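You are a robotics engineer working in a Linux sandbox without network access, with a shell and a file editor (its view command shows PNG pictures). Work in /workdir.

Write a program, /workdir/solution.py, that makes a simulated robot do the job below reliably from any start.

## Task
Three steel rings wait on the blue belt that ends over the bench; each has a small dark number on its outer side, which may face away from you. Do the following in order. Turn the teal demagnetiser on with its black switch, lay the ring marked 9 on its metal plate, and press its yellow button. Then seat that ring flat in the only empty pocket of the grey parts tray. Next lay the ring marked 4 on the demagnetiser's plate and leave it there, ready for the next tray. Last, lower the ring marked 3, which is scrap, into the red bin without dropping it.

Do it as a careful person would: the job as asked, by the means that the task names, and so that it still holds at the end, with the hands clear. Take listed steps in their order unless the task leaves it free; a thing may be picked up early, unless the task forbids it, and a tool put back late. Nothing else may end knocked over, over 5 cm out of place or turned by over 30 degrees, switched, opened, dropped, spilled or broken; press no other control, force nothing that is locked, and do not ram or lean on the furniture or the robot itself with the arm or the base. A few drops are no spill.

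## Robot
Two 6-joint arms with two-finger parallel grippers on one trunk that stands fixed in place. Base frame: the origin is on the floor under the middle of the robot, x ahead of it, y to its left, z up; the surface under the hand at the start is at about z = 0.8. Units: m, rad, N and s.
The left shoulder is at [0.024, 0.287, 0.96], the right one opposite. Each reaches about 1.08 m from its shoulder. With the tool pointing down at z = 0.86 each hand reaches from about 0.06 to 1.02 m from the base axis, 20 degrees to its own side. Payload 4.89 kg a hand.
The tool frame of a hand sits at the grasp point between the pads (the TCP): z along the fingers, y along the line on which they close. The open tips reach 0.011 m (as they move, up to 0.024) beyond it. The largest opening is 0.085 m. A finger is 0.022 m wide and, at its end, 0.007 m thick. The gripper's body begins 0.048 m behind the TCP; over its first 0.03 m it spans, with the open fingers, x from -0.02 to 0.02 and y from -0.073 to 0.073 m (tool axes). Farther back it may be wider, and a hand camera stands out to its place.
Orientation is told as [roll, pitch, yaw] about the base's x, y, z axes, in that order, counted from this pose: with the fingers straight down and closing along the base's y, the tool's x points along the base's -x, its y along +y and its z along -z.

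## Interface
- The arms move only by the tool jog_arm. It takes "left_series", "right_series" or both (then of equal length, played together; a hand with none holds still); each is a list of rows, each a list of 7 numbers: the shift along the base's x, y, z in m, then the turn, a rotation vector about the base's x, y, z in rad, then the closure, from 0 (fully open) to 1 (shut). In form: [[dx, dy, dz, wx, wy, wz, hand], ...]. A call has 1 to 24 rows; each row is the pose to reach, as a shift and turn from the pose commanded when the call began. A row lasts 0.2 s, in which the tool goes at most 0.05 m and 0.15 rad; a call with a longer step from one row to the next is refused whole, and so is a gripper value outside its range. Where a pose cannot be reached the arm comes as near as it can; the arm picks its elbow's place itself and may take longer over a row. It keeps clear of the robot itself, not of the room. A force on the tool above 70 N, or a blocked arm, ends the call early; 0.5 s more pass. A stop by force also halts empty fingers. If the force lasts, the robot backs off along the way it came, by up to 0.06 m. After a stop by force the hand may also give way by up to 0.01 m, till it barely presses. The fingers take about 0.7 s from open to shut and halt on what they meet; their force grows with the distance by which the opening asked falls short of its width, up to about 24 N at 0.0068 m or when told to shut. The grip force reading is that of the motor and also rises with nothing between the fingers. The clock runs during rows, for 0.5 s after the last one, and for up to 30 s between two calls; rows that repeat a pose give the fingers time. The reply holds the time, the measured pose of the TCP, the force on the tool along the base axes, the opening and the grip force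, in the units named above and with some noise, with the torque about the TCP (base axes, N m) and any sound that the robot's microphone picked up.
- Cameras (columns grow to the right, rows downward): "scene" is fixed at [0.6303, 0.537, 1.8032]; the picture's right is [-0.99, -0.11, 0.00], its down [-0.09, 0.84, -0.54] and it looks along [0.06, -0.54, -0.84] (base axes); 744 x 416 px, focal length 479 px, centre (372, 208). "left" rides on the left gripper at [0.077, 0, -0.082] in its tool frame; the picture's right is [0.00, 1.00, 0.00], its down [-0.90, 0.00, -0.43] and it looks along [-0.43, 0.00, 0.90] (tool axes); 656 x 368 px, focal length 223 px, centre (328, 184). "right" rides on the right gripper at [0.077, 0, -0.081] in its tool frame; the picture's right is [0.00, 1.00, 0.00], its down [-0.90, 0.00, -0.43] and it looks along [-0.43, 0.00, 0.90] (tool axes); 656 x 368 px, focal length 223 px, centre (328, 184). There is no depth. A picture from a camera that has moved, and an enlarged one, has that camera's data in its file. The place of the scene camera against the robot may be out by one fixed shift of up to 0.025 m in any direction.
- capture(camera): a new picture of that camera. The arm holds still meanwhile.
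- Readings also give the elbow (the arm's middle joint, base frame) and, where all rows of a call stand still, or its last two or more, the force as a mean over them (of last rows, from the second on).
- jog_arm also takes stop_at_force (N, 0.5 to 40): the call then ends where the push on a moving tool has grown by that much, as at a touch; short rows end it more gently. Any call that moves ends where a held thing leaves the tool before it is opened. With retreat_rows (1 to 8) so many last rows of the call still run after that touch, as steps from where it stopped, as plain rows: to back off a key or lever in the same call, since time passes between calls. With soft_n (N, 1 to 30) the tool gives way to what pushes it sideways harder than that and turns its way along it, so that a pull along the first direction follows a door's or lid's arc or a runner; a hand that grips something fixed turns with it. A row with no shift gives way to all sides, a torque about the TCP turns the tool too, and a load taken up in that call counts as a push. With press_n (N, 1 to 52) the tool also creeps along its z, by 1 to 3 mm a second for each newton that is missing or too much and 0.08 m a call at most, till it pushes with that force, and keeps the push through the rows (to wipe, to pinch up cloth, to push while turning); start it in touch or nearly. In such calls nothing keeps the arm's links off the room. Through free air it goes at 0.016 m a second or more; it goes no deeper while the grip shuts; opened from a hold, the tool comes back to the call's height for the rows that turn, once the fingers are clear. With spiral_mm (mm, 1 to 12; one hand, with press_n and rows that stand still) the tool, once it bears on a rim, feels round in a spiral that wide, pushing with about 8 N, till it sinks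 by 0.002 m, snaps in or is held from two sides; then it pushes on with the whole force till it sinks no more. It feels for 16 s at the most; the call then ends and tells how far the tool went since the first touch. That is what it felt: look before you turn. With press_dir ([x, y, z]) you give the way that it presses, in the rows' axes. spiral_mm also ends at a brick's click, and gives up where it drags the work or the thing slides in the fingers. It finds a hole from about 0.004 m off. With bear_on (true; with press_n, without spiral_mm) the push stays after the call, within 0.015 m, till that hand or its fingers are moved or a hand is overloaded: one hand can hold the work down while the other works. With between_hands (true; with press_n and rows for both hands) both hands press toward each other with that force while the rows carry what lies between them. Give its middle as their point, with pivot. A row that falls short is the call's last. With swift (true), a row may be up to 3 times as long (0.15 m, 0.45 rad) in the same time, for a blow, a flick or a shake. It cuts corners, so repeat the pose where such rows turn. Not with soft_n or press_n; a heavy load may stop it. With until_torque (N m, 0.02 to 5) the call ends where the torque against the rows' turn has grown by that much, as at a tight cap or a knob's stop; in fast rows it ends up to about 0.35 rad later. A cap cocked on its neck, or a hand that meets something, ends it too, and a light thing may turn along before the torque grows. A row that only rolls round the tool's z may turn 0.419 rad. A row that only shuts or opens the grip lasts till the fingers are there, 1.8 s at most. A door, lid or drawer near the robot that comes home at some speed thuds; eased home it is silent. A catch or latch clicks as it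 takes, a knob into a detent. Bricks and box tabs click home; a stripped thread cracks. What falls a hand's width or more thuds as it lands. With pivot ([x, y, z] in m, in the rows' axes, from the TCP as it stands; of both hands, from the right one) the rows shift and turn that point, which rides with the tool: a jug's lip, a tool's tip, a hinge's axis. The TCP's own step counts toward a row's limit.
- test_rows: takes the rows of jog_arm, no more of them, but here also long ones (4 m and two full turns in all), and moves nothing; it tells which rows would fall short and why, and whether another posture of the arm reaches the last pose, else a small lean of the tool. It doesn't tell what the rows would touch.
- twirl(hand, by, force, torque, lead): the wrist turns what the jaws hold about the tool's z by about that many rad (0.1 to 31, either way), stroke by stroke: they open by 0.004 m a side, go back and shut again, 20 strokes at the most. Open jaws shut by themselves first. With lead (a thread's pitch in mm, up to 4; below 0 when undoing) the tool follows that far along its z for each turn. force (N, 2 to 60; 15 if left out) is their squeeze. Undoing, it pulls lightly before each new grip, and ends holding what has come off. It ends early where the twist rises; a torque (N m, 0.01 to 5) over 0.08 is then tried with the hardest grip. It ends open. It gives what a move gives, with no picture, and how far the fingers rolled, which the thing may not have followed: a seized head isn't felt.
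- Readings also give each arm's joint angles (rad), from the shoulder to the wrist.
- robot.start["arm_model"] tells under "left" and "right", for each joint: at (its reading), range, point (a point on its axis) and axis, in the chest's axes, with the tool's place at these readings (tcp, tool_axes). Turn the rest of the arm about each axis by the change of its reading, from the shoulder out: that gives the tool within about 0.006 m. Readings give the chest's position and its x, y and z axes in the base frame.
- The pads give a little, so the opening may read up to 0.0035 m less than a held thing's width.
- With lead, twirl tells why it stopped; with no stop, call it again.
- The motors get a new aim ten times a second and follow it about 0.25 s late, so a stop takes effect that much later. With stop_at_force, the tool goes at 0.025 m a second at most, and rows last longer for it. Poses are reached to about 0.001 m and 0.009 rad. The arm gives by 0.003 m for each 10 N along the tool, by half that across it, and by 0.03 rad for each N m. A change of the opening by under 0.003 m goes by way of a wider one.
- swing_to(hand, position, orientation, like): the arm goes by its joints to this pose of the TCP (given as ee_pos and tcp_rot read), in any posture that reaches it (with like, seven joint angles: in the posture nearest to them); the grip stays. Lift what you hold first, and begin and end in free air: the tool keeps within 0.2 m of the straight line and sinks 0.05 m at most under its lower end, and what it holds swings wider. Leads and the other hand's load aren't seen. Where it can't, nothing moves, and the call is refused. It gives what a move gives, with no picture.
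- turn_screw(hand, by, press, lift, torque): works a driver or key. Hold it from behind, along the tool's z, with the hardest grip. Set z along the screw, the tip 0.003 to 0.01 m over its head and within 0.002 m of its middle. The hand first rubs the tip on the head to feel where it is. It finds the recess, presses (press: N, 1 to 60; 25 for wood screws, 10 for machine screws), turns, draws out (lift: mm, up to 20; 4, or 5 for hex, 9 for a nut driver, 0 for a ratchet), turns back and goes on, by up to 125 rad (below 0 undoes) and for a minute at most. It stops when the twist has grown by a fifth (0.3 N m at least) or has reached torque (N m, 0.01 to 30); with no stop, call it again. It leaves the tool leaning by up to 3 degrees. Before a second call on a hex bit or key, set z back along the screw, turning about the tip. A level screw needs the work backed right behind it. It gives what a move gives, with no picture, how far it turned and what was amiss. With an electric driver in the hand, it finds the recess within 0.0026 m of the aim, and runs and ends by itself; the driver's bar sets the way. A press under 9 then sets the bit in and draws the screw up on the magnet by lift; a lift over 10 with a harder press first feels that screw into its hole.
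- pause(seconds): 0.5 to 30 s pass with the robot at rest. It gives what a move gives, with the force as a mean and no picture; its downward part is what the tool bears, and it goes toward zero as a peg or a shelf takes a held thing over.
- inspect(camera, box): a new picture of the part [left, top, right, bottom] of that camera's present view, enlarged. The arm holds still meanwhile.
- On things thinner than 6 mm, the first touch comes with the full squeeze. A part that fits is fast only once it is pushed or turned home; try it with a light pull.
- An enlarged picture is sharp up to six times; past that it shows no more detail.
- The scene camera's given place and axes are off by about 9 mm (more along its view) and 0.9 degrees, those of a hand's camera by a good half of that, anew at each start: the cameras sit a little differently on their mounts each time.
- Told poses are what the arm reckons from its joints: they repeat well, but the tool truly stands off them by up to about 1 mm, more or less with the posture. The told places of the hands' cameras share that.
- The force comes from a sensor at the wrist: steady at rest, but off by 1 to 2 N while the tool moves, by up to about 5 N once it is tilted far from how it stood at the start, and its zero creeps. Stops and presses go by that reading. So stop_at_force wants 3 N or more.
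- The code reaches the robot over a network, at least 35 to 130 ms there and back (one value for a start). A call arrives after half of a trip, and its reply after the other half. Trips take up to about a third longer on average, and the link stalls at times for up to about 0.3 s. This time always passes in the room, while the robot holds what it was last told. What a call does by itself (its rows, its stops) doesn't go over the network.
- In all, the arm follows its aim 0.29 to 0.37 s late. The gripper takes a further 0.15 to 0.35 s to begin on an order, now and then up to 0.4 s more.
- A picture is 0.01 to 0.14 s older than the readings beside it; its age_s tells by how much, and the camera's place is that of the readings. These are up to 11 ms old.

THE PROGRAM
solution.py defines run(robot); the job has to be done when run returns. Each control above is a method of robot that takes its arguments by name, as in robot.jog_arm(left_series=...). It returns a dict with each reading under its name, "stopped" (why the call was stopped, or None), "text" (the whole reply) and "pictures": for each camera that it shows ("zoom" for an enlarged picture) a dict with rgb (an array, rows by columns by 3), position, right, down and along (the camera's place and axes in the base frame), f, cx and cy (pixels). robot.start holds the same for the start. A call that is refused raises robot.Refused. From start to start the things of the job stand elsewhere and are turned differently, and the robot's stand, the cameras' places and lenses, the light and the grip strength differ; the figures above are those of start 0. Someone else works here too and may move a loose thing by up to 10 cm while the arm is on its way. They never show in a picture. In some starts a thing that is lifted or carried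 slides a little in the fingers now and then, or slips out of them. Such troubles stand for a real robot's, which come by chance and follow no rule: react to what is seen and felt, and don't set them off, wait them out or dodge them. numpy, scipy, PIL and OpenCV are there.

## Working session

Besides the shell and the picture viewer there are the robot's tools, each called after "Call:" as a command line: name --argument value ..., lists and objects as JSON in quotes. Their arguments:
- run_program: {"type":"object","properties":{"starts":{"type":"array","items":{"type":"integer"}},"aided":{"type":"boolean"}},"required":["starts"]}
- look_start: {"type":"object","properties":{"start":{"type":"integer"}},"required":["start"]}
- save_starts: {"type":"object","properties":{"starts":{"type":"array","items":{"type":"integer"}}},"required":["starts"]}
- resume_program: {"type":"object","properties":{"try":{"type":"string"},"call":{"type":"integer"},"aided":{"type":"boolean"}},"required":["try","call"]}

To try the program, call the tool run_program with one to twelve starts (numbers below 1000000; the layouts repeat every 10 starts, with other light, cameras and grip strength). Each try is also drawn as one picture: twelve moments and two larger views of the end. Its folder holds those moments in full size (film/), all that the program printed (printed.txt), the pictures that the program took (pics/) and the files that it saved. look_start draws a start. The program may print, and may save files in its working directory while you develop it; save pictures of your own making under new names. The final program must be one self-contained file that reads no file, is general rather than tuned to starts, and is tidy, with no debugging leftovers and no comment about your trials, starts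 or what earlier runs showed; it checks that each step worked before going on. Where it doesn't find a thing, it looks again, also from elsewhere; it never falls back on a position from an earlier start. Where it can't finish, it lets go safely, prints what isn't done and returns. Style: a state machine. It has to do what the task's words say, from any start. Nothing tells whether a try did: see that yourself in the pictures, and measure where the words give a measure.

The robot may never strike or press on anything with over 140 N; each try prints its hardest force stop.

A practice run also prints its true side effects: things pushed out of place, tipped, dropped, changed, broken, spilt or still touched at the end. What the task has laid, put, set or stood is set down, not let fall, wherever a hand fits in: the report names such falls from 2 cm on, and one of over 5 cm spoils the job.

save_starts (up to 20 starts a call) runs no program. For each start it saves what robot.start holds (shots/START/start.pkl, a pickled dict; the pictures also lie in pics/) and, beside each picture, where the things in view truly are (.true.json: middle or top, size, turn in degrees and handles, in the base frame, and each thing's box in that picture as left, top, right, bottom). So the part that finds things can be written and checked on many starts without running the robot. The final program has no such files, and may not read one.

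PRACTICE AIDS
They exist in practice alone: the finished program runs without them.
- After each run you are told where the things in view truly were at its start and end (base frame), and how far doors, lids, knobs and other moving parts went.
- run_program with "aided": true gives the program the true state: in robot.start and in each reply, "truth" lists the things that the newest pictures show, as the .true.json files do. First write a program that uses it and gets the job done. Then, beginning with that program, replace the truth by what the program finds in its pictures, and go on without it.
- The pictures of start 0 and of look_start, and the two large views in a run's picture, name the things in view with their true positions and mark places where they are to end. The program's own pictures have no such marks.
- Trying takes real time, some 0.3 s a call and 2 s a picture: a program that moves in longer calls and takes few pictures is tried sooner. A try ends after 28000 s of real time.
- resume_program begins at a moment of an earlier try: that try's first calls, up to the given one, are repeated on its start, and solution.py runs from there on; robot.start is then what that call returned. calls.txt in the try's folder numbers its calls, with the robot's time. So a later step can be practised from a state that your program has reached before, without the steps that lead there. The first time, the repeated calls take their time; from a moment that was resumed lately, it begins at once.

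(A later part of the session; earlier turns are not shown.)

View /workdir/v/a.png

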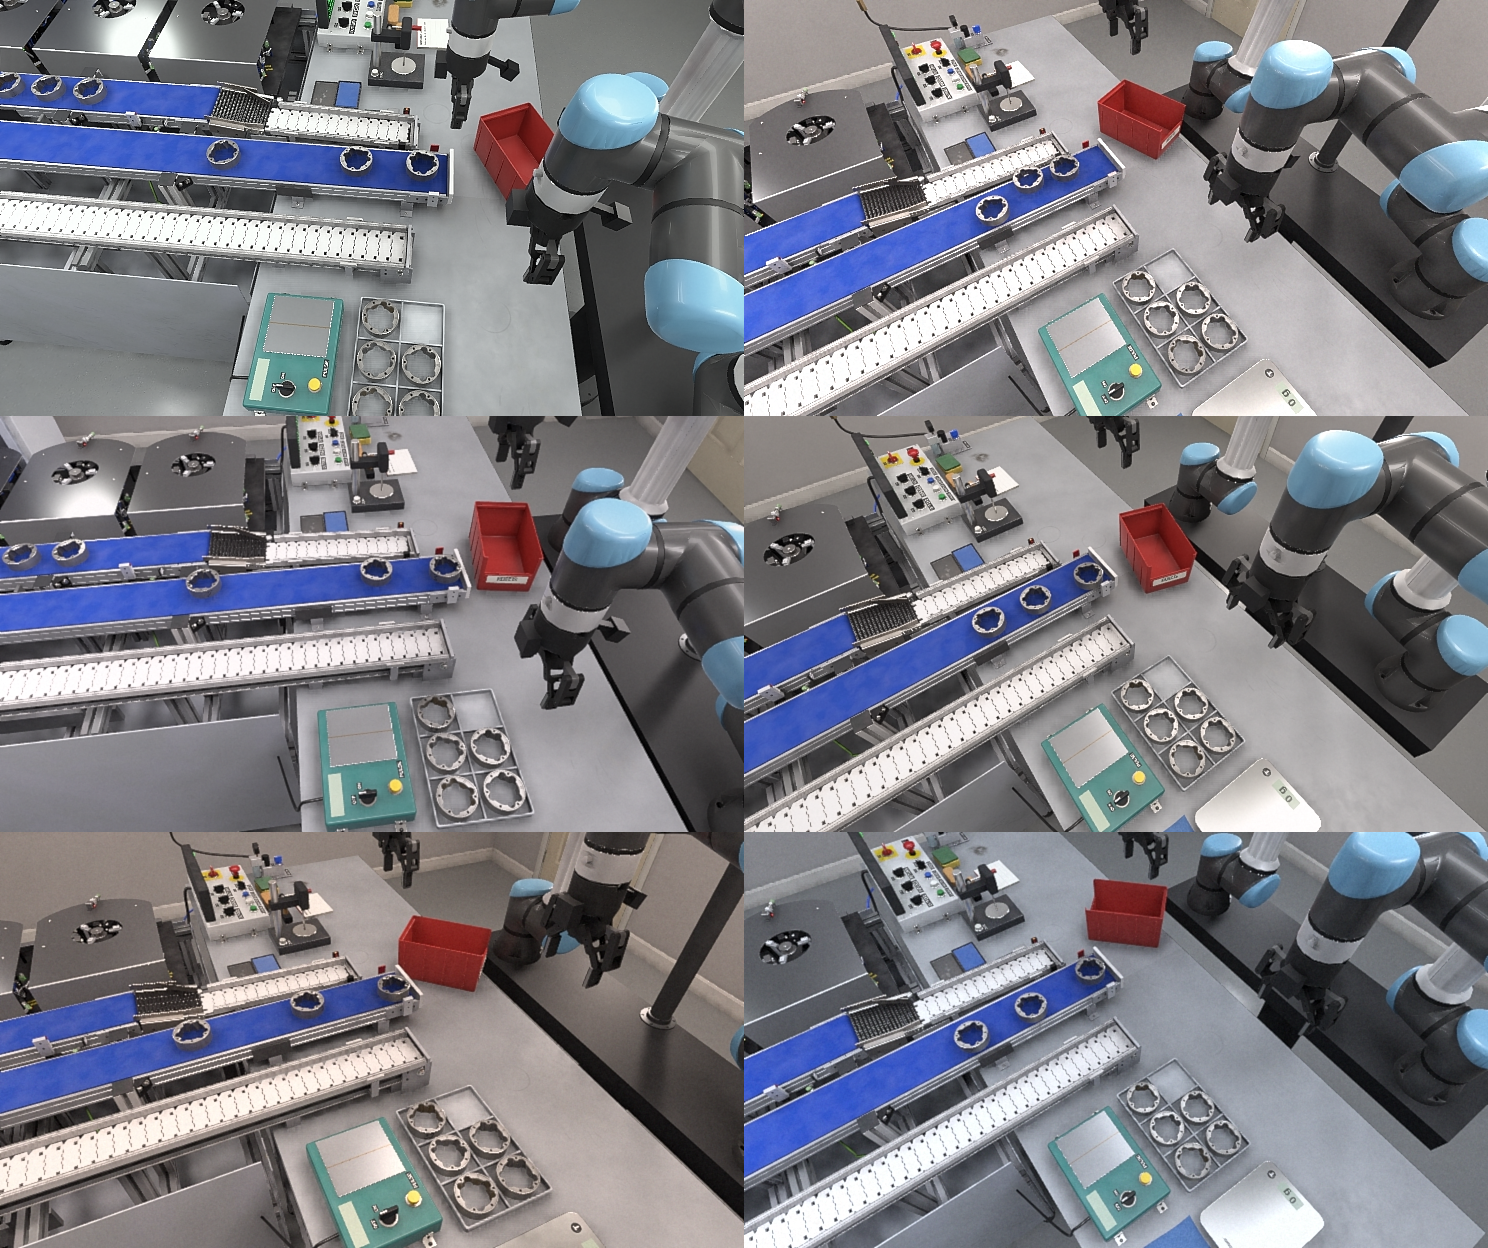

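View /workdir/v/b.png

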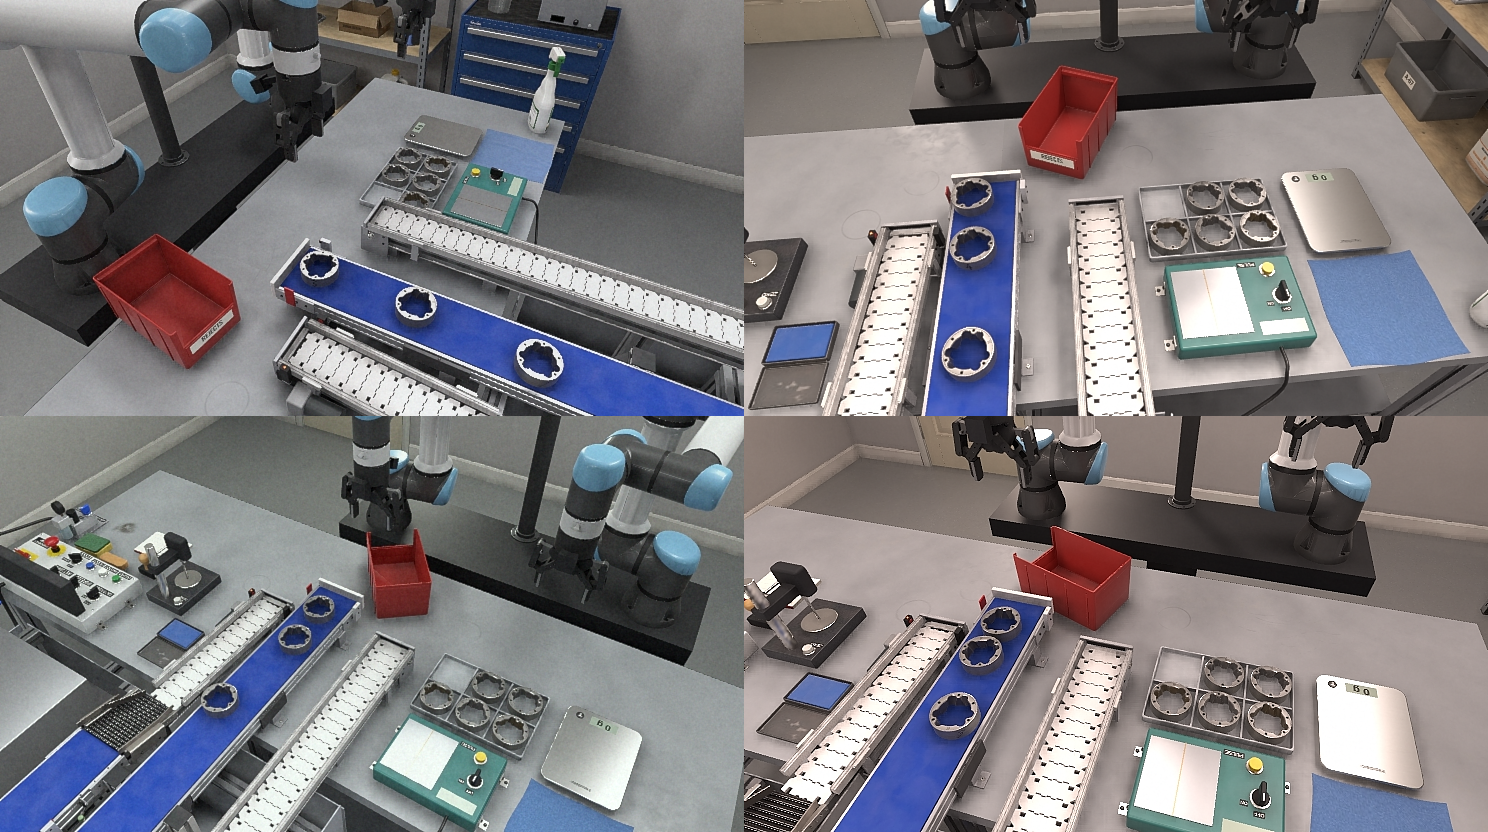

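```bash
cd /workdir; cat > base.py <<'EOF'
import numpy as np, cv2, json, pickle
from scipy.spatial.transform import Rotation as Rot
R0=np.diag([-1.,1.,-1.])
def rot_of(rpy): return Rot.from_euler('xyz',rpy).as_matrix()@R0
def rpy_of(R): return Rot.from_matrix(R@R0.T).as_euler('xyz')
def tool(yaw=0,tilt=0,roll=0):
    # tilt>0: fingers point outward along heading yaw ; roll about tool z
    return Rot.from_euler('z',yaw).as_matrix()@Rot.from_euler('y',-tilt).as_matrix()@R0@Rot.from_euler('z',roll).as_matrix()
def proj(p,X):
    d=np.asarray(X,float)-p['position']; z=d@p['along']
    return np.stack([p['cx']+p['f']*(d@p['right'])/z,p['cy']+p['f']*(d@p['down'])/z],-1)
class Bot:
    def __init__(s,robot):
        s.r=robot; s.last=robot.start; s.grip={'left':0.,'right':0.}; s.n=0
    def pose(s,h): return np.array(s.last[h+'_ee_pos']),rot_of(s.last[h+'_tcp_rot'])
    def move(s,h,P=None,R=None,grip=None,step=0.04,hold=0,**kw):
        p0,r0=s.pose(h)
        P=p0 if P is None else np.array(P,float); R=r0 if R is None else R
        if grip is not None: s.grip[h]=grip
        w=Rot.from_matrix(R@r0.T).as_rotvec(); d=P-p0
        n=max(1,int(np.ceil(max(np.linalg.norm(d)/step,np.linalg.norm(w)/0.13))))
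        if n+hold>24:
            s.move(h,p0+d/2,Rot.from_rotvec(w/2).as_matrix()@r0,step=step,**kw); return s.move(h,P,R,step=step,hold=hold,**kw)
        rows=[[*(d*min(k,n)/n),*(w*min(k,n)/n),s.grip[h]] for k in range(1,n+1+hold)]
        rows=[[float(x) for x in r] for r in rows]
        s.last=s.r.jog_arm(**{h+'_series':rows},**kw)
        p1,r1=s.pose(h)
        print('move',h,np.round(P,3),'err',np.round(p1-P,4),round(float(Rot.from_matrix(r1@R.T).magnitude()),3),'stop',s.last['stopped'],'F',s.last[h+'_ft_force'],'M',s.last[h+'_moment'],'op',s.last[h+'_opening'],s.last[h+'_grasp_force'],'t',s.last['clock'],list(s.last.get('pictures',{})))
        return s.last
    def keep(s,name,p):
        pickle.dump(p,open(name+'.pkl','wb')); cv2.imwrite(name+'.png',p['rgb'][:,:,::-1]); return p
    def cap(s,c,name=None):
        o=s.r.capture(camera=c); p=o['pictures'][c]
        return s.keep(name,p) if name else p
    def zoom(s,c,p,X,half,name=None):
        u,v=proj(p,X); hw=half*p['f']/((np.array(X)-p['position'])@p['along'])
        H,W=p['rgb'].shape[:2]
        box=[int(max(0,u-hw)),int(max(0,v-hw)),int(min(W,u+hw)),int(min(H,v+hw))]
        if box[2]-box[0]<8 or box[3]-box[1]<8: return None
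        o=s.r.inspect(camera=c,box=box); z=o['pictures']['zoom']
        print('zoom',name,box,z['rgb'].shape,z['f'],z['cx'],z['cy'])
        return s.keep(name,z) if name else z
def things(o,name): return [t for t in o['truth'] if t['name']==name]
EOF
cat base.py > solution.py; cat >> solution.py <<'EOF'
def run(robot):
    b=Bot(robot); st=robot.start
    print(st.keys()); print(type(st['truth']))
    tr=st['truth']; tr=tr['things'] if isinstance(tr,dict) and 'things' in tr else tr
    print(tr)
    rings=sorted({tuple(t['centre']) for t in tr if t['name']=='steel ring' and t['centre'][2]>0.87})
    sc=st['pictures']['scene']
    for i,r in enumerate(rings): b.zoom('scene',sc,r,0.06,f'sc{i}')
    o=robot.pause(seconds=10); print(o['text'])
    b.cap('scene','s1')
    b.move('right',[0.47,-0.22,1.0],tool(0,0.2)); print(b.last['text'])
    p=b.cap('right','r0')
    for i,r in enumerate(rings): b.zoom('right',p,r,0.06,f'r0_{i}')
    b.move('right',[0.66,-0.22,0.98],tool(0,0))
    p=b.cap('right','r1')
    for i,r in enumerate(rings): b.zoom('right',p,r,0.06,f'r1_{i}')
    b.move('left',[0.80,0.28,0.96],tool(0,0))
    p=b.cap('left','l0')
    b.zoom('left',p,[0.80,0.33,0.86],0.06,'l0_sw')
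    b.move('left',[0.58,0.2,0.96],tool(0,0))
    p=b.cap('left','l1')
    b.zoom('left',p,[0.6,0.2,0.82],0.1,'l1_tr')
    print(robot.test_rows(right_series=[[0.4,0,-0.08,0,0,0,0]])['text'])
    print(robot.test_rows(right_series=[[0.4,0,-0.08,0,-0.7,0,0]])['text'])
EOF
```

```text
(no output)
```

Call:
run_program --starts '[0]' --aided true

```text
start 0: the program ran to its end; ended at 20 s after 22 calls; force stops 0; side effects: none; picture: runs/002_start0/film.png
truly, at the start (base frame, m): demagnetiser switch middle [0.822, 0.33, 0.862], turned to 0.0 degrees (shut 0.0, open 60.0); steel ring middle [1.081, -0.205, 0.893], turned 83.0 degrees; demagnetiser plate top [0.82, 0.2, 0.85], turned -90.0 degrees; demagnetiser pulse button middle [0.768, 0.318, 0.856], slid to -0.0 (shut 0.0, open 0.004); third tray pocket top [0.559, 0.157, 0.805], turned -90.0 degrees; steel ring middle [0.745, -0.216, 0.893], turned 111.0 degrees; steel ring middle [0.581, -0.218, 0.893], turned 106.0 degrees; reject bin top [0.323, -0.296, 0.804], turned -154.0 degrees; reject bin middle [0.323, -0.296, 0.862], turned -154.0 degrees; steel ring middle [0.559, 0.25, 0.818], turned -90.0 degrees
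truly, at the end (base frame, m): demagnetiser switch middle [0.822, 0.33, 0.862], turned to 0.0 degrees (shut 0.0, open 60.0); steel ring middle [1.081, -0.205, 0.893], turned 83.0 degrees; demagnetiser plate top [0.82, 0.2, 0.85], turned -90.0 degrees; demagnetiser pulse button middle [0.768, 0.318, 0.856], slid to -0.0 (shut 0.0, open 0.004); third tray pocket top [0.559, 0.157, 0.805], turned -90.0 degrees; steel ring middle [0.745, -0.216, 0.893], turned 111.0 degrees; steel ring middle [0.581, -0.218, 0.893], turned 106.0 degrees; steel ring middle [0.559, 0.25, 0.818], turned -90.0 degrees; steel ring middle [0.652, 0.157, 0.818], turned -90.0 degrees; parts tray middle [0.605, 0.25, 0.809], turned -90.0 degrees; steel ring middle [0.652, 0.25, 0.818], turned -22.0 degrees; steel ring middle [0.559, 0.343, 0.818], turned -90.0 degrees; steel ring middle [0.652, 0.343, 0.818], turned -39.0 degrees; bench scale tare button middle [0.524, 0.465, 0.819], slid to -0.0 (shut 0.0, open 0.002); bench scale middle [0.61, 0.52, 0.809], turned -90.0 degrees; reject bin middle [0.323, -0.296, 0.862], turned -154.0 degrees
truly, parts that move: demagnetiser switch turns from 0 (shut) to 60 (open) degrees: 0 at the start, 0 to 0 on the way, 0 at the end; demagnetiser pulse button slides from 0 (shut) to 4 (open) mm: -0 at the start, -0 to -0 on the way, -0 at the end; height gauge zero button slides from 0 (shut) to 4 (open) mm: -0 at the start, -0 to -0 on the way, -0 at the end; ramp roller turns from 0 (shut) to 360 (open) degrees: 0 at the start, 0 to 0 on the way, 0 at the end; ramp roller turns from 0 (shut) to 360 (open) degrees: 0 at the start, 0 to 0 on the way, 0 at the end; ramp roller turns from 0 (shut) to 360 (open) degrees: 0 at the start, 0 to 0 on the way, 0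 at the end; bench scale tare button slides from 0 (shut) to 2 (open) mm: -0 at the start, -0 to -0 on the way, -0 at the end
sp_force: 0.1
left_joint angles: [0.265, -0.126, 0.0, 1.48, 1.354, 1.571, 0.265]
left_elbow: [0.007, 0.427, 1.3822]
right_ee_pos: [0.5338, -0.1718, 1.1481]
right_tcp_rot: [0.0, -0.002, 0.0]
right_ft_force: [-0.1, 0.3, 0.0]
right_mean force: [0.01, 0.08, -0.01]
right_moment: [-0.03, -0.03, -0.02]
right_opening: 0.085
right_grasp_force: 0.0
right_joint angles: [0.229, 0.059, 0.0, 1.496, 1.557, 1.571, 0.23]
right_elbow: [0.0831, -0.4073, 1.384]
chest position: [-0.0001, -0.0001, 0.96]
chest axes: [[1.0, 0.0, 0.0], [0.0, 1.0, 0.0], [0.0, 0.0, 1.0]]
move right [ 0.47 -0.22  1.  ] err [-0.0004 -0.0003  0.0001] 0.004 stop None F [-0.5, 0.3, -0.2] M [-0.01, -0.1, -0.02] op 0.085 0.1 t 12.5 []
clock: 12.5
left_ee_pos: [0.439, 0.1778, 1.2237]
left_tcp_rot: [0.0, 0.0, 0.0]
left_ft_force: [0.4, -0.1, -0.1]
left_moment: [-0.02, 0.07, 0.0]
left_opening: 0.085
left_grasp_force: 0.0
left_joint angles: [0.265, -0.126, 0.0, 1.48, 1.354, 1.571, 0.265]
left_elbow: [0.007, 0.427, 1.3822]
right_ee_pos: [0.4696, -0.2203, 1.0001]
right_tcp_rot: [0.004, -0.198, 0.0]
right_ft_force: [-0.5, 0.3, -0.2]
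right_moment: [-0.01, -0.1, -0.02]
right_opening: 0.085
right_grasp_force: 0.1
right_joint angles: [0.171, -0.152, 0.0, 2.149, 2.192, 1.6, 0.169]
right_elbow: [-0.004, -0.4241, 1.38]
right joints allow a turn about the tool's z of: [2.793, -3.142]
chest position: [-0.0002, -0.0001, 0.96]
chest axes: [[1.0, 0.0, 0.0001], [0.0, 1.0, 0.0], [-0.0001, 0.0, 1.0]]
zoom r0_0 [277, 183, 380, 286] (368, 656, 3) 796.3 326.2 3.6
zoom r0_1 [292, 265, 367, 340] (368, 656, 3) 1093.6 320.6 -397.4
zoom r0_2 [309, 344, 357, 368] (368, 656, 3) 3046.1 259.7 -2146.7
move right [ 0.66 -0.22  0.98] err [ 0.0005  0.0005 -0.0003] 0.006 stop None F [-0.5, 0.2, 0.1] M [-0.01, -0.05, -0.01] op 0.085 0.0 t 14.5 []
zoom r1_0 [240, 0, 418, 161] (368, 656, 3) 509.4 325.7 420.6
zoom r1_1 [270, 197, 391, 318] (368, 656, 3) 677.9 320.4 -39.5
move left [0.8  0.28 0.96] err [ 0.0006 -0.0001 -0.0004] 0.003 stop None F [-0.7, 0.0, -0.5] M [-0.02, -0.12, 0.0] op 0.085 0.1 t 17.7 []
zoom l0_sw [316, 106, 452, 241] (368, 656, 3) 607.6 175.3 212.6
move left [0.58 0.2  0.96] err [-0.0004  0.0003  0.0003] 0.004 stop None F [1.0, -0.1, -0.4] M [0.01, 0.14, 0.0] op 0.085 0.1 t 19.8 []
zoom l1_tr [235, 84, 419, 268] (368, 656, 3) 445.8 330.0 200.0
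right hand would fall short: row 1 (row 1: joint 3 at its end (1 is at the shoulder); short by 0.124 m and 0.0 rad; no clear posture reaches the last pose from here)
every row is in reach
```

```bash
cd /workdir; ls runs/002_start0 runs/002_start0/*/; cat runs/002_start0/calls.txt | head -30; head -c 1500 runs/002_start0/printed.txt
cat > mont.py <<'EOF'
import sys,cv2,numpy as np
out=sys.argv[1]; cols=int(sys.argv[2]); sc=float(sys.argv[3])
ims=[cv2.imread(f) for f in sys.argv[4:]]
ims=[cv2.resize(i,None,fx=sc,fy=sc,interpolation=cv2.INTER_AREA) for i in ims]
H=max(i.shape[0] for i in ims); W=max(i.shape[1] for i in ims)
rows=(len(ims)+cols-1)//cols
M=np.zeros((rows*H,cols*W,3),np.uint8)
for k,(i,f) in enumerate(zip(ims,sys.argv[4:])):
    i=i.copy(); cv2.putText(i,f.split('/')[-1][:-4],(3,12),0,0.45,(0,255,0),1)
    M[k//cols*H:k//cols*H+i.shape[0],k%cols*W:k%cols*W+i.shape[1]]=i
cv2.imwrite(out,M)
EOF
```

```text
runs/002_start0:
calls.txt
film
film.png
l0.pkl
l0.png
l0_sw.pkl
l0_sw.png
l1.pkl
l1.png
l1_tr.pkl
l1_tr.png
pics
printed.txt
r0.pkl
r0.png
r0_0.pkl
r0_0.png
r0_1.pkl
r0_1.png
r0_2.pkl
r0_2.png
r1.pkl
r1.png
r1_0.pkl
r1_0.png
r1_1.pkl
r1_1.png
s1.pkl
s1.png
sc0.pkl
sc0.png
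sc1.pkl
sc1.png
sc2.pkl
sc2.png
solution.py

runs/002_start0/film/:
00_0s.png
01_0s.png
02_11s.png
03_11s.png
04_11s.png
05_11s.png
06_11s.png
07_18s.png
08_18s.png
09_18s.png
10_20s.png
11_20s.png

runs/002_start0/pics/:
000_left.json
000_left.png
000_right.json
000_right.png
000_scene.json
000_scene.png
001_zoom.json
001_zoom.png
002_zoom.json
002_zoom.png
003_zoom.json
003_zoom.png
006_scene.json
006_scene.png
008_right.json
008_right.png
009_zoom.json
009_zoom.png
010_zoom.json
010_zoom.png
011_zoom.json
011_zoom.png
013_right.json
013_right.png
014_zoom.json
014_zoom.png
015_zoom.json
015_zoom.png
018_left.json
018_left.png
019_zoom.json
019_zoom.png
021_left.json
021_left.png
022_zoom.json
022_zoom.png
1 0.1 s inspect
2 0.1 s inspect
3 0.2 s inspect
4 10.8 s pause
5 10.8 s capture
6 12.5 s jog_arm
7 12.6 s capture
8 12.6 s inspect
9 12.7 s inspect
10 12.8 s inspect
11 14.5 s jog_arm
12 14.5 s capture
13 14.6 s inspect
14 14.7 s inspect
15 17.7 s jog_arm
16 17.8 s capture
17 17.9 s inspect
18 19.8 s jog_arm
19 19.8 s capture
20 19.9 s inspect
21 19.9 s test_rows
22 20.0 s test_rows
dict_keys(['stopped', 'text', 'clock', 'left_ee_pos', 'left_tcp_rot', 'left_ft_force', 'left_moment', 'left_opening', 'left_grasp_force', 'left_joint angles', 'left_elbow', 'right_ee_pos', 'right_tcp_rot', 'right_ft_force', 'right_moment', 'right_opening', 'right_grasp_force', 'right_joint angles', 'right_elbow', 'chest position', 'chest axes', 'truth', 'pictures', 'arm_model'])
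<class 'list'>
[{'name': 'demagnetiser switch', 'centre': [0.822, 0.33, 0.862], 'handles': [[0.822, 0.33, 0.868]], 'moves': 'turns', 'axis': [0.0, 0.0, -1.0], 'pivot': [0.822, 0.33, 0.847], 'now': 0.0, 'shut_open': [0.0, 60.0]}, {'name': 'steel ring', 'centre': [1.081, -0.205, 0.893], 'size': [0.08, 0.08, 0.026], 'yaw': 83.0, 'tilt': 0, 'foot_top_z': [0.88, 0.906]}, {'name': 'demagnetiser plate', 'top': [0.82, 0.2, 0.85], 'size': [0.122, 0.13], 'yaw': -90.0}, {'name': 'demagnetiser pulse button', 'centre': [0.768, 0.318, 0.856], 'handles': [[0.768, 0.318, 0.861]], 'moves': 'slides', 'axis': [0.0, 0.0, -1.0], 'now': -0.0, 'shut_open': [0.0, 0.004]}, {'name': 'third tray pocket', 'top': [0.559, 0.157, 0.805], 'size': [0.088, 0.088], 'yaw': -90.0}, {'name': 'steel ring', 'centre': [0.745, -0.216, 0.893], 'size': [0.08, 0.08, 0.026], 'yaw': 111.0, 'tilt': 0, 'foot_top_z': [0.88, 0.906]}, {'name': 'steel ring', 'centre': [0.581, -0.218, 0.893], 'size': [0.08, 0.08, 0.026], 'yaw': 106.0, 'tilt': 0, 'foot_top_z': [0.88, 0.906]}, {'name': 'reject bin', 'top': [0.323, -0.296, 0.804], 'size': [0.136, 0.221], 'y
```

```bash
cd /workdir/runs/002_start0; python3 ../../mont.py ../../v/a.png 2 1 sc0.png sc1.png r0.png r0_0.png r1.png r1_0.png;  python3 ../../mont.py ../../v/b.png 2 1 l0.png l0_sw.png l1.png l1_tr.png r0_1.png r1_1.png
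```

```text
(no output)
```

View /workdir/v/a.png

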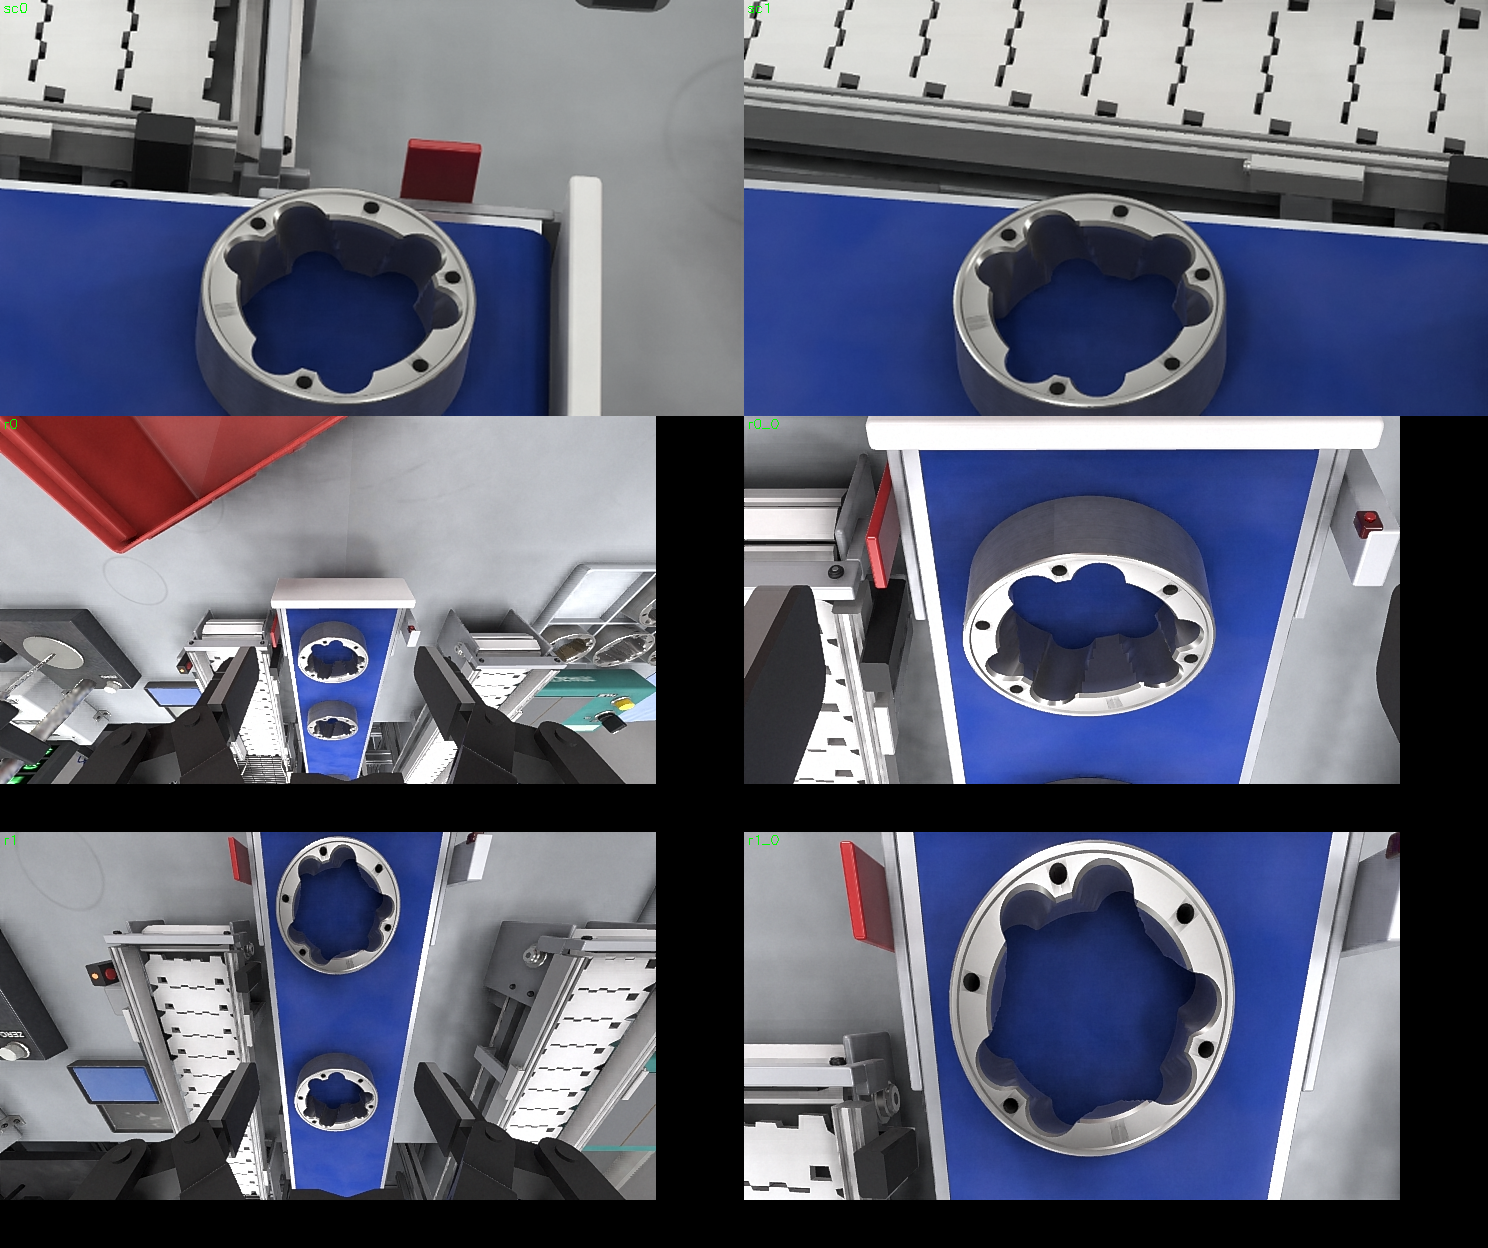

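View /workdir/v/b.png

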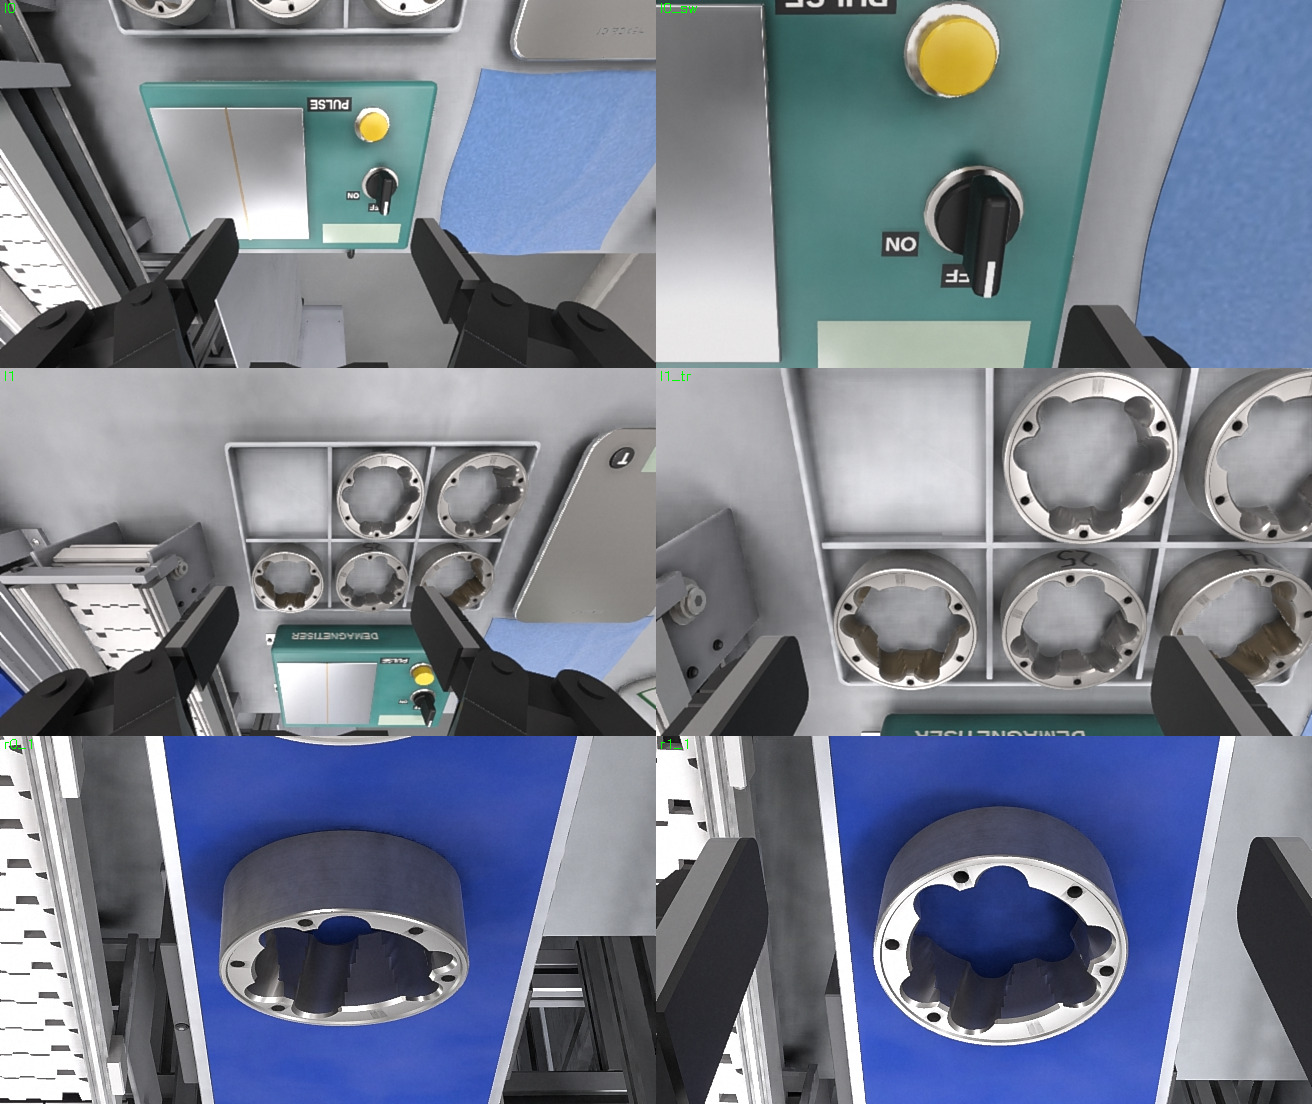

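```bash
cd /workdir; cat base.py > solution.py; cat >> solution.py <<'EOF'
def belt(o): return sorted({(*t['centre'],t['yaw']) for t in o['truth'] if t['name']=='steel ring' and t['centre'][2]>0.87})
def run(robot):
    b=Bot(robot); st=robot.start
    print(belt(st))
    for k in range(3):
        robot.pause(seconds=2); print(belt(robot.capture(camera='scene')))
    r=np.array(belt(robot.capture(camera='scene'))[0][:3])
    b.move('right',r+[0,0,0.06],tool(0,0))
    print(robot.pause(seconds=1)['right_mean force'])
    b.move('right',r+[0,0,0.008],tool(0,0),step=0.01,stop_at_force=8)
    b.cap('right','g0')
    b.move('right',grip=1.0)
    b.cap('right','g1')
    b.move('right',r+[0,0,0.08],step=0.02)
    o=robot.pause(seconds=1); print(o['right_mean force'],o['right_moment'])
    for k in range(5):
        o=robot.capture(camera='scene'); print(o['clock'],belt(o)); robot.pause(seconds=2)
    C=np.array([0.55,-0.1,1.02])
    b.move('right',C)
    b.move('left',[0.5,0.1,1.05],tool(-np.pi/2,0.7))
    b.move('right',C,tool(-1.5,0))
    for k in range(6):
        b.move('right',C,tool(-1.5+k*0.8,0))
        p=b.cap('left',f'l{k}' if k==0 else None)
        b.zoom('left',p,C,0.045,f'z{k}')
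    o=robot.capture(camera='scene'); print(o['clock'],belt(o))
EOF
```

```text
(no output)
```

Call:
run_program --starts '[0,1]' --aided true

```text
start 0: the program crashed; ended at 19 s after 16 calls; force stops 0; side effects: none; picture: runs/003_start0/film.png
truly, at the start (base frame, m): demagnetiser switch middle [0.822, 0.33, 0.862], turned to 0.0 degrees (shut 0.0, open 60.0); steel ring middle [1.081, -0.205, 0.893], turned 83.0 degrees; demagnetiser plate top [0.82, 0.2, 0.85], turned -90.0 degrees; demagnetiser pulse button middle [0.768, 0.318, 0.856], slid to -0.0 (shut 0.0, open 0.004); third tray pocket top [0.559, 0.157, 0.805], turned -90.0 degrees; steel ring middle [0.745, -0.216, 0.893], turned 111.0 degrees; steel ring middle [0.581, -0.218, 0.893], turned 106.0 degrees; reject bin top [0.323, -0.296, 0.804], turned -154.0 degrees; reject bin middle [0.323, -0.296, 0.862], turned -154.0 degrees; steel ring middle [0.559, 0.25, 0.818], turned -90.0 degrees
truly, at the end (base frame, m): demagnetiser switch middle [0.822, 0.33, 0.862], turned to 0.0 degrees (shut 0.0, open 60.0); steel ring middle [1.081, -0.205, 0.893], turned 83.0 degrees; demagnetiser plate top [0.82, 0.2, 0.85], turned -90.0 degrees; demagnetiser pulse button middle [0.768, 0.318, 0.856], slid to -0.0 (shut 0.0, open 0.004); third tray pocket top [0.559, 0.157, 0.805], turned -90.0 degrees; steel ring middle [0.745, -0.216, 0.893], turned 111.0 degrees; steel ring middle [0.632, -0.216, 0.893], turned 115.0 degrees; reject bin top [0.323, -0.296, 0.804], turned -154.0 degrees; reject bin middle [0.323, -0.296, 0.862], turned -154.0 degrees; steel ring middle [0.652, 0.157, 0.818], turned -90.0 degrees; steel ring middle [0.559, 0.25, 0.818], turned -90.0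 degrees; ink pad middle [0.845, -0.53, 0.808], turned -90.0 degrees; height gauge zero button middle [0.735, -0.605, 0.839], slid to -0.0 (shut 0.0, open 0.004)
truly, parts that move: demagnetiser switch turns from 0 (shut) to 60 (open) degrees: 0 at the start, 0 to 0 on the way, 0 at the end; demagnetiser pulse button slides from 0 (shut) to 4 (open) mm: -0 at the start, -0 to -0 on the way, -0 at the end; height gauge zero button slides from 0 (shut) to 4 (open) mm: -0 at the start, -0 to -0 on the way, -0 at the end; gauge platen slides from 0 (shut) to 55 (open) mm: -0 at the start, -0 to -0 on the way, -0 at the end
[(0.581, -0.218, 0.893, 106.0), (0.745, -0.216, 0.893, 111.0), (1.081, -0.205, 0.893, 83.0)]
[(0.581, -0.218, 0.893, 106.0), (0.745, -0.216, 0.893, 111.0), (1.081, -0.205, 0.893, 83.0)]
[(0.581, -0.218, 0.893, 106.0), (0.745, -0.216, 0.893, 111.0), (1.081, -0.205, 0.893, 83.0)]
[(0.581, -0.218, 0.893, 106.0), (0.745, -0.216, 0.893, 111.0), (1.081, -0.205, 0.893, 83.0)]
move right [ 0.581 -0.218  0.953] err [ 0.     -0.0001  0.0001] 0.002 stop None F [-0.2, -0.1, 0.6] M [0.02, -0.05, 0.0] op 0.085 0.1 t 9.8 []
[-0.31, 0.05, 0.49]
move right [ 0.581 -0.218  0.901] err [-0.0003  0.0002  0.0154] 0.003 stop stopped in row 6 (right hand): the force on the tool changed by as much as was asked; the commanded pose now lies on the row's line, as far along as the tool got F [-0.4, -0.1, 0.2] M [0.05, -0.03, 0.01] op 0.085 0.0 t 13.8 []
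move right [ 0.581 -0.218  0.916] err [ 0.     -0.0004  0.0002] 0.006 stop None F [-1.4, -0.5, 0.2] M [-0.03, 0.04, 0.02] op 0.0 13.9 t 15.9 []
move right [ 0.581 -0.218  0.973] err [ 0.0003 -0.0001  0.0003] 0.002 stop None F [-0.3, 0.0, -0.8] M [0.02, -0.05, 0.0] op 0.0 19.4 t 17.2 []
[-0.11, -0.12, -0.48] [0.02, -0.05, 0.0]
Traceback (most recent call last):
  File "solution.py", line 60, in run
    o=robot.capture(camera='scene'); print(o['clock'],belt(o)); robot.pause(seconds=2)
                                           ~^^^^^^^^^
KeyError: 'clock'

start 1: the program crashed; ended at 21 s after 16 calls; force stops 0; side effects: ring is still touched; picture: runs/003_start1/film.png
truly, at the start (base frame, m): demagnetiser switch middle [0.822, 0.23, 0.862], turned to 0.0 degrees (shut 0.0, open 60.0); steel ring middle [0.872, -0.29, 0.893], turned -146.0 degrees; demagnetiser plate top [0.82, 0.1, 0.85], turned -90.0 degrees; demagnetiser pulse button middle [0.768, 0.218, 0.856], slid to -0.0 (shut 0.0, open 0.004); third tray pocket top [0.559, 0.057, 0.805], turned -90.0 degrees; steel ring middle [0.752, -0.339, 0.893], turned 88.0 degrees; steel ring middle [0.649, -0.325, 0.893], turned -169.0 degrees; reject bin top [0.333, -0.416, 0.804], turned -158.0 degrees; steel ring middle [0.559, 0.15, 0.818], turned -90.0 degrees; steel ring middle [0.559, 0.243, 0.818], turned -90.0 degrees; steel ring middle [0.652, 0.15, 0.818], turned -22.0 degrees; parts tray middle [0.605, 0.15, 0.809], turned -90.0 degrees; steel ring middle [0.652, 0.243, 0.818], turned -39.0 degrees; steel ring middle [0.652, 0.057, 0.818], turned -90.0 degrees; bench scale tare button middle [0.524, 0.365, 0.819], slid to -0.0 (shut 0.0, open 0.002); reject bin middle [0.333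, -0.416, 0.862], turned -158.0 degrees
truly, at the end (base frame, m): demagnetiser switch middle [0.822, 0.23, 0.862], turned to 0.0 degrees (shut 0.0, open 60.0); steel ring middle [0.872, -0.29, 0.893], turned -146.0 degrees; demagnetiser plate top [0.82, 0.1, 0.85], turned -90.0 degrees; demagnetiser pulse button middle [0.768, 0.218, 0.856], slid to -0.0 (shut 0.0, open 0.004); third tray pocket top [0.559, 0.057, 0.805], turned -90.0 degrees; steel ring middle [0.752, -0.339, 0.893], turned 88.0 degrees; steel ring middle [0.649, -0.325, 0.964], turned -169.0 degrees; steel ring middle [0.559, 0.15, 0.818], turned -90.0 degrees; steel ring middle [0.559, 0.243, 0.818], turned -90.0 degrees; steel ring middle [0.652, 0.15, 0.818], turned -22.0 degrees; parts tray middle [0.605, 0.15, 0.809], turned -90.0 degrees; reject bin middle [0.333, -0.416, 0.862], turned -158.0 degrees; steel ring middle [0.652, 0.243, 0.818], turned -39.0 degrees; steel ring middle [0.652, 0.057, 0.818], turned -90.0 degrees; ink pad middle [0.845, -0.63, 0.808], turned -90.0 degrees; bench scale tare button middle [0.524, 0.365, 0.819], slid to -0.0 (shut 0.0, open 0.002)
truly, parts that move: demagnetiser switch turns from 0 (shut) to 60 (open) degrees: 0 at the start, 0 to 0 on the way, 0 at the end; demagnetiser pulse button slides from 0 (shut) to 4 (open) mm: -0 at the start, -0 to -0 on the way, -0 at the end; bench scale tare button slides from 0 (shut) to 2 (open) mm: -0 at the start, -0 to -0 on the way, -0 at the end
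[(0.649, -0.325, 0.893, -169.0), (0.752, -0.339, 0.893, 88.0), (0.872, -0.29, 0.893, -146.0)]
[(0.649, -0.325, 0.893, -169.0), (0.752, -0.339, 0.893, 88.0), (0.872, -0.29, 0.893, -146.0)]
[(0.649, -0.325, 0.893, -169.0), (0.752, -0.339, 0.893, 88.0), (0.872, -0.29, 0.893, -146.0)]
[(0.649, -0.325, 0.893, -169.0), (0.752, -0.339, 0.893, 88.0), (0.872, -0.29, 0.893, -146.0)]
move right [ 0.649 -0.325  0.953] err [-0.0004  0.0002  0.0001] 0.002 stop None F [0.2, 0.2, 0.4] M [-0.03, 0.03, 0.03] op 0.0851 0.0 t 10.8 []
[0.03, -0.04, 0.49]
move right [ 0.649 -0.325  0.901] err [ 0.0003 -0.0003  0.0001] 0.0 stop None F [0.0, -0.2, 0.0] M [0.02, 0.01, 0.02] op 0.0851 0.1 t 15.3 []
move right [ 0.649 -0.325  0.901] err [0.     0.0002 0.0002] 0.003 stop None F [0.8, -0.7, 0.4] M [0.06, 0.03, 0.0] op 0.08 28.8 t 17.4 []
move right [ 0.649 -0.325  0.973] err [-0.0003  0.0001 -0.0005] 0.002 stop None F [0.2, 0.5, -3.3] M [-0.08, 0.05, 0.0] op 0.08 28.3 t 19.1 []
[-0.01, 0.45, -3.61] [-0.02, 0.08, 0.0]
Traceback (most recent call last):
  File "solution.py", line 60, in run
    o=robot.capture(camera='scene'); print(o['clock'],belt(o)); robot.pause(seconds=2)
                                           ~^^^^^^^^^
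KeyError: 'clock'
```

```bash
cd /workdir; sed -i "s/print(o\['clock'\],belt(o))/print(belt(o))/g" solution.py; sed -i "s/    b.move('right',r+\[0,0,0.06\],tool(0,0))/    b.move('right',r+[0,0,0.06],tool(0,0)); r=np.array(belt(robot.capture(camera='scene'))[0][:3]); b.move('right',r+[0,0,0.05])/" solution.py; sed -i "s/for k in range(3):/for k in range(0):/" solution.py; tail -30 solution.py | head -12
```

```text
        o=s.r.inspect(camera=c,box=box); z=o['pictures']['zoom']
        print('zoom',name,box,z['rgb'].shape,z['f'],z['cx'],z['cy'])
        return s.keep(name,z) if name else z
def things(o,name): return [t for t in o['truth'] if t['name']==name]
def belt(o): return sorted({(*t['centre'],t['yaw']) for t in o['truth'] if t['name']=='steel ring' and t['centre'][2]>0.87})
def run(robot):
    b=Bot(robot); st=robot.start
    print(belt(st))
    for k in range(0):
        robot.pause(seconds=2); print(belt(robot.capture(camera='scene')))
    r=np.array(belt(robot.capture(camera='scene'))[0][:3])
    b.move('right',r+[0,0,0.06],tool(0,0)); r=np.array(belt(robot.capture(camera='scene'))[0][:3]); b.move('right',r+[0,0,0.05])
```

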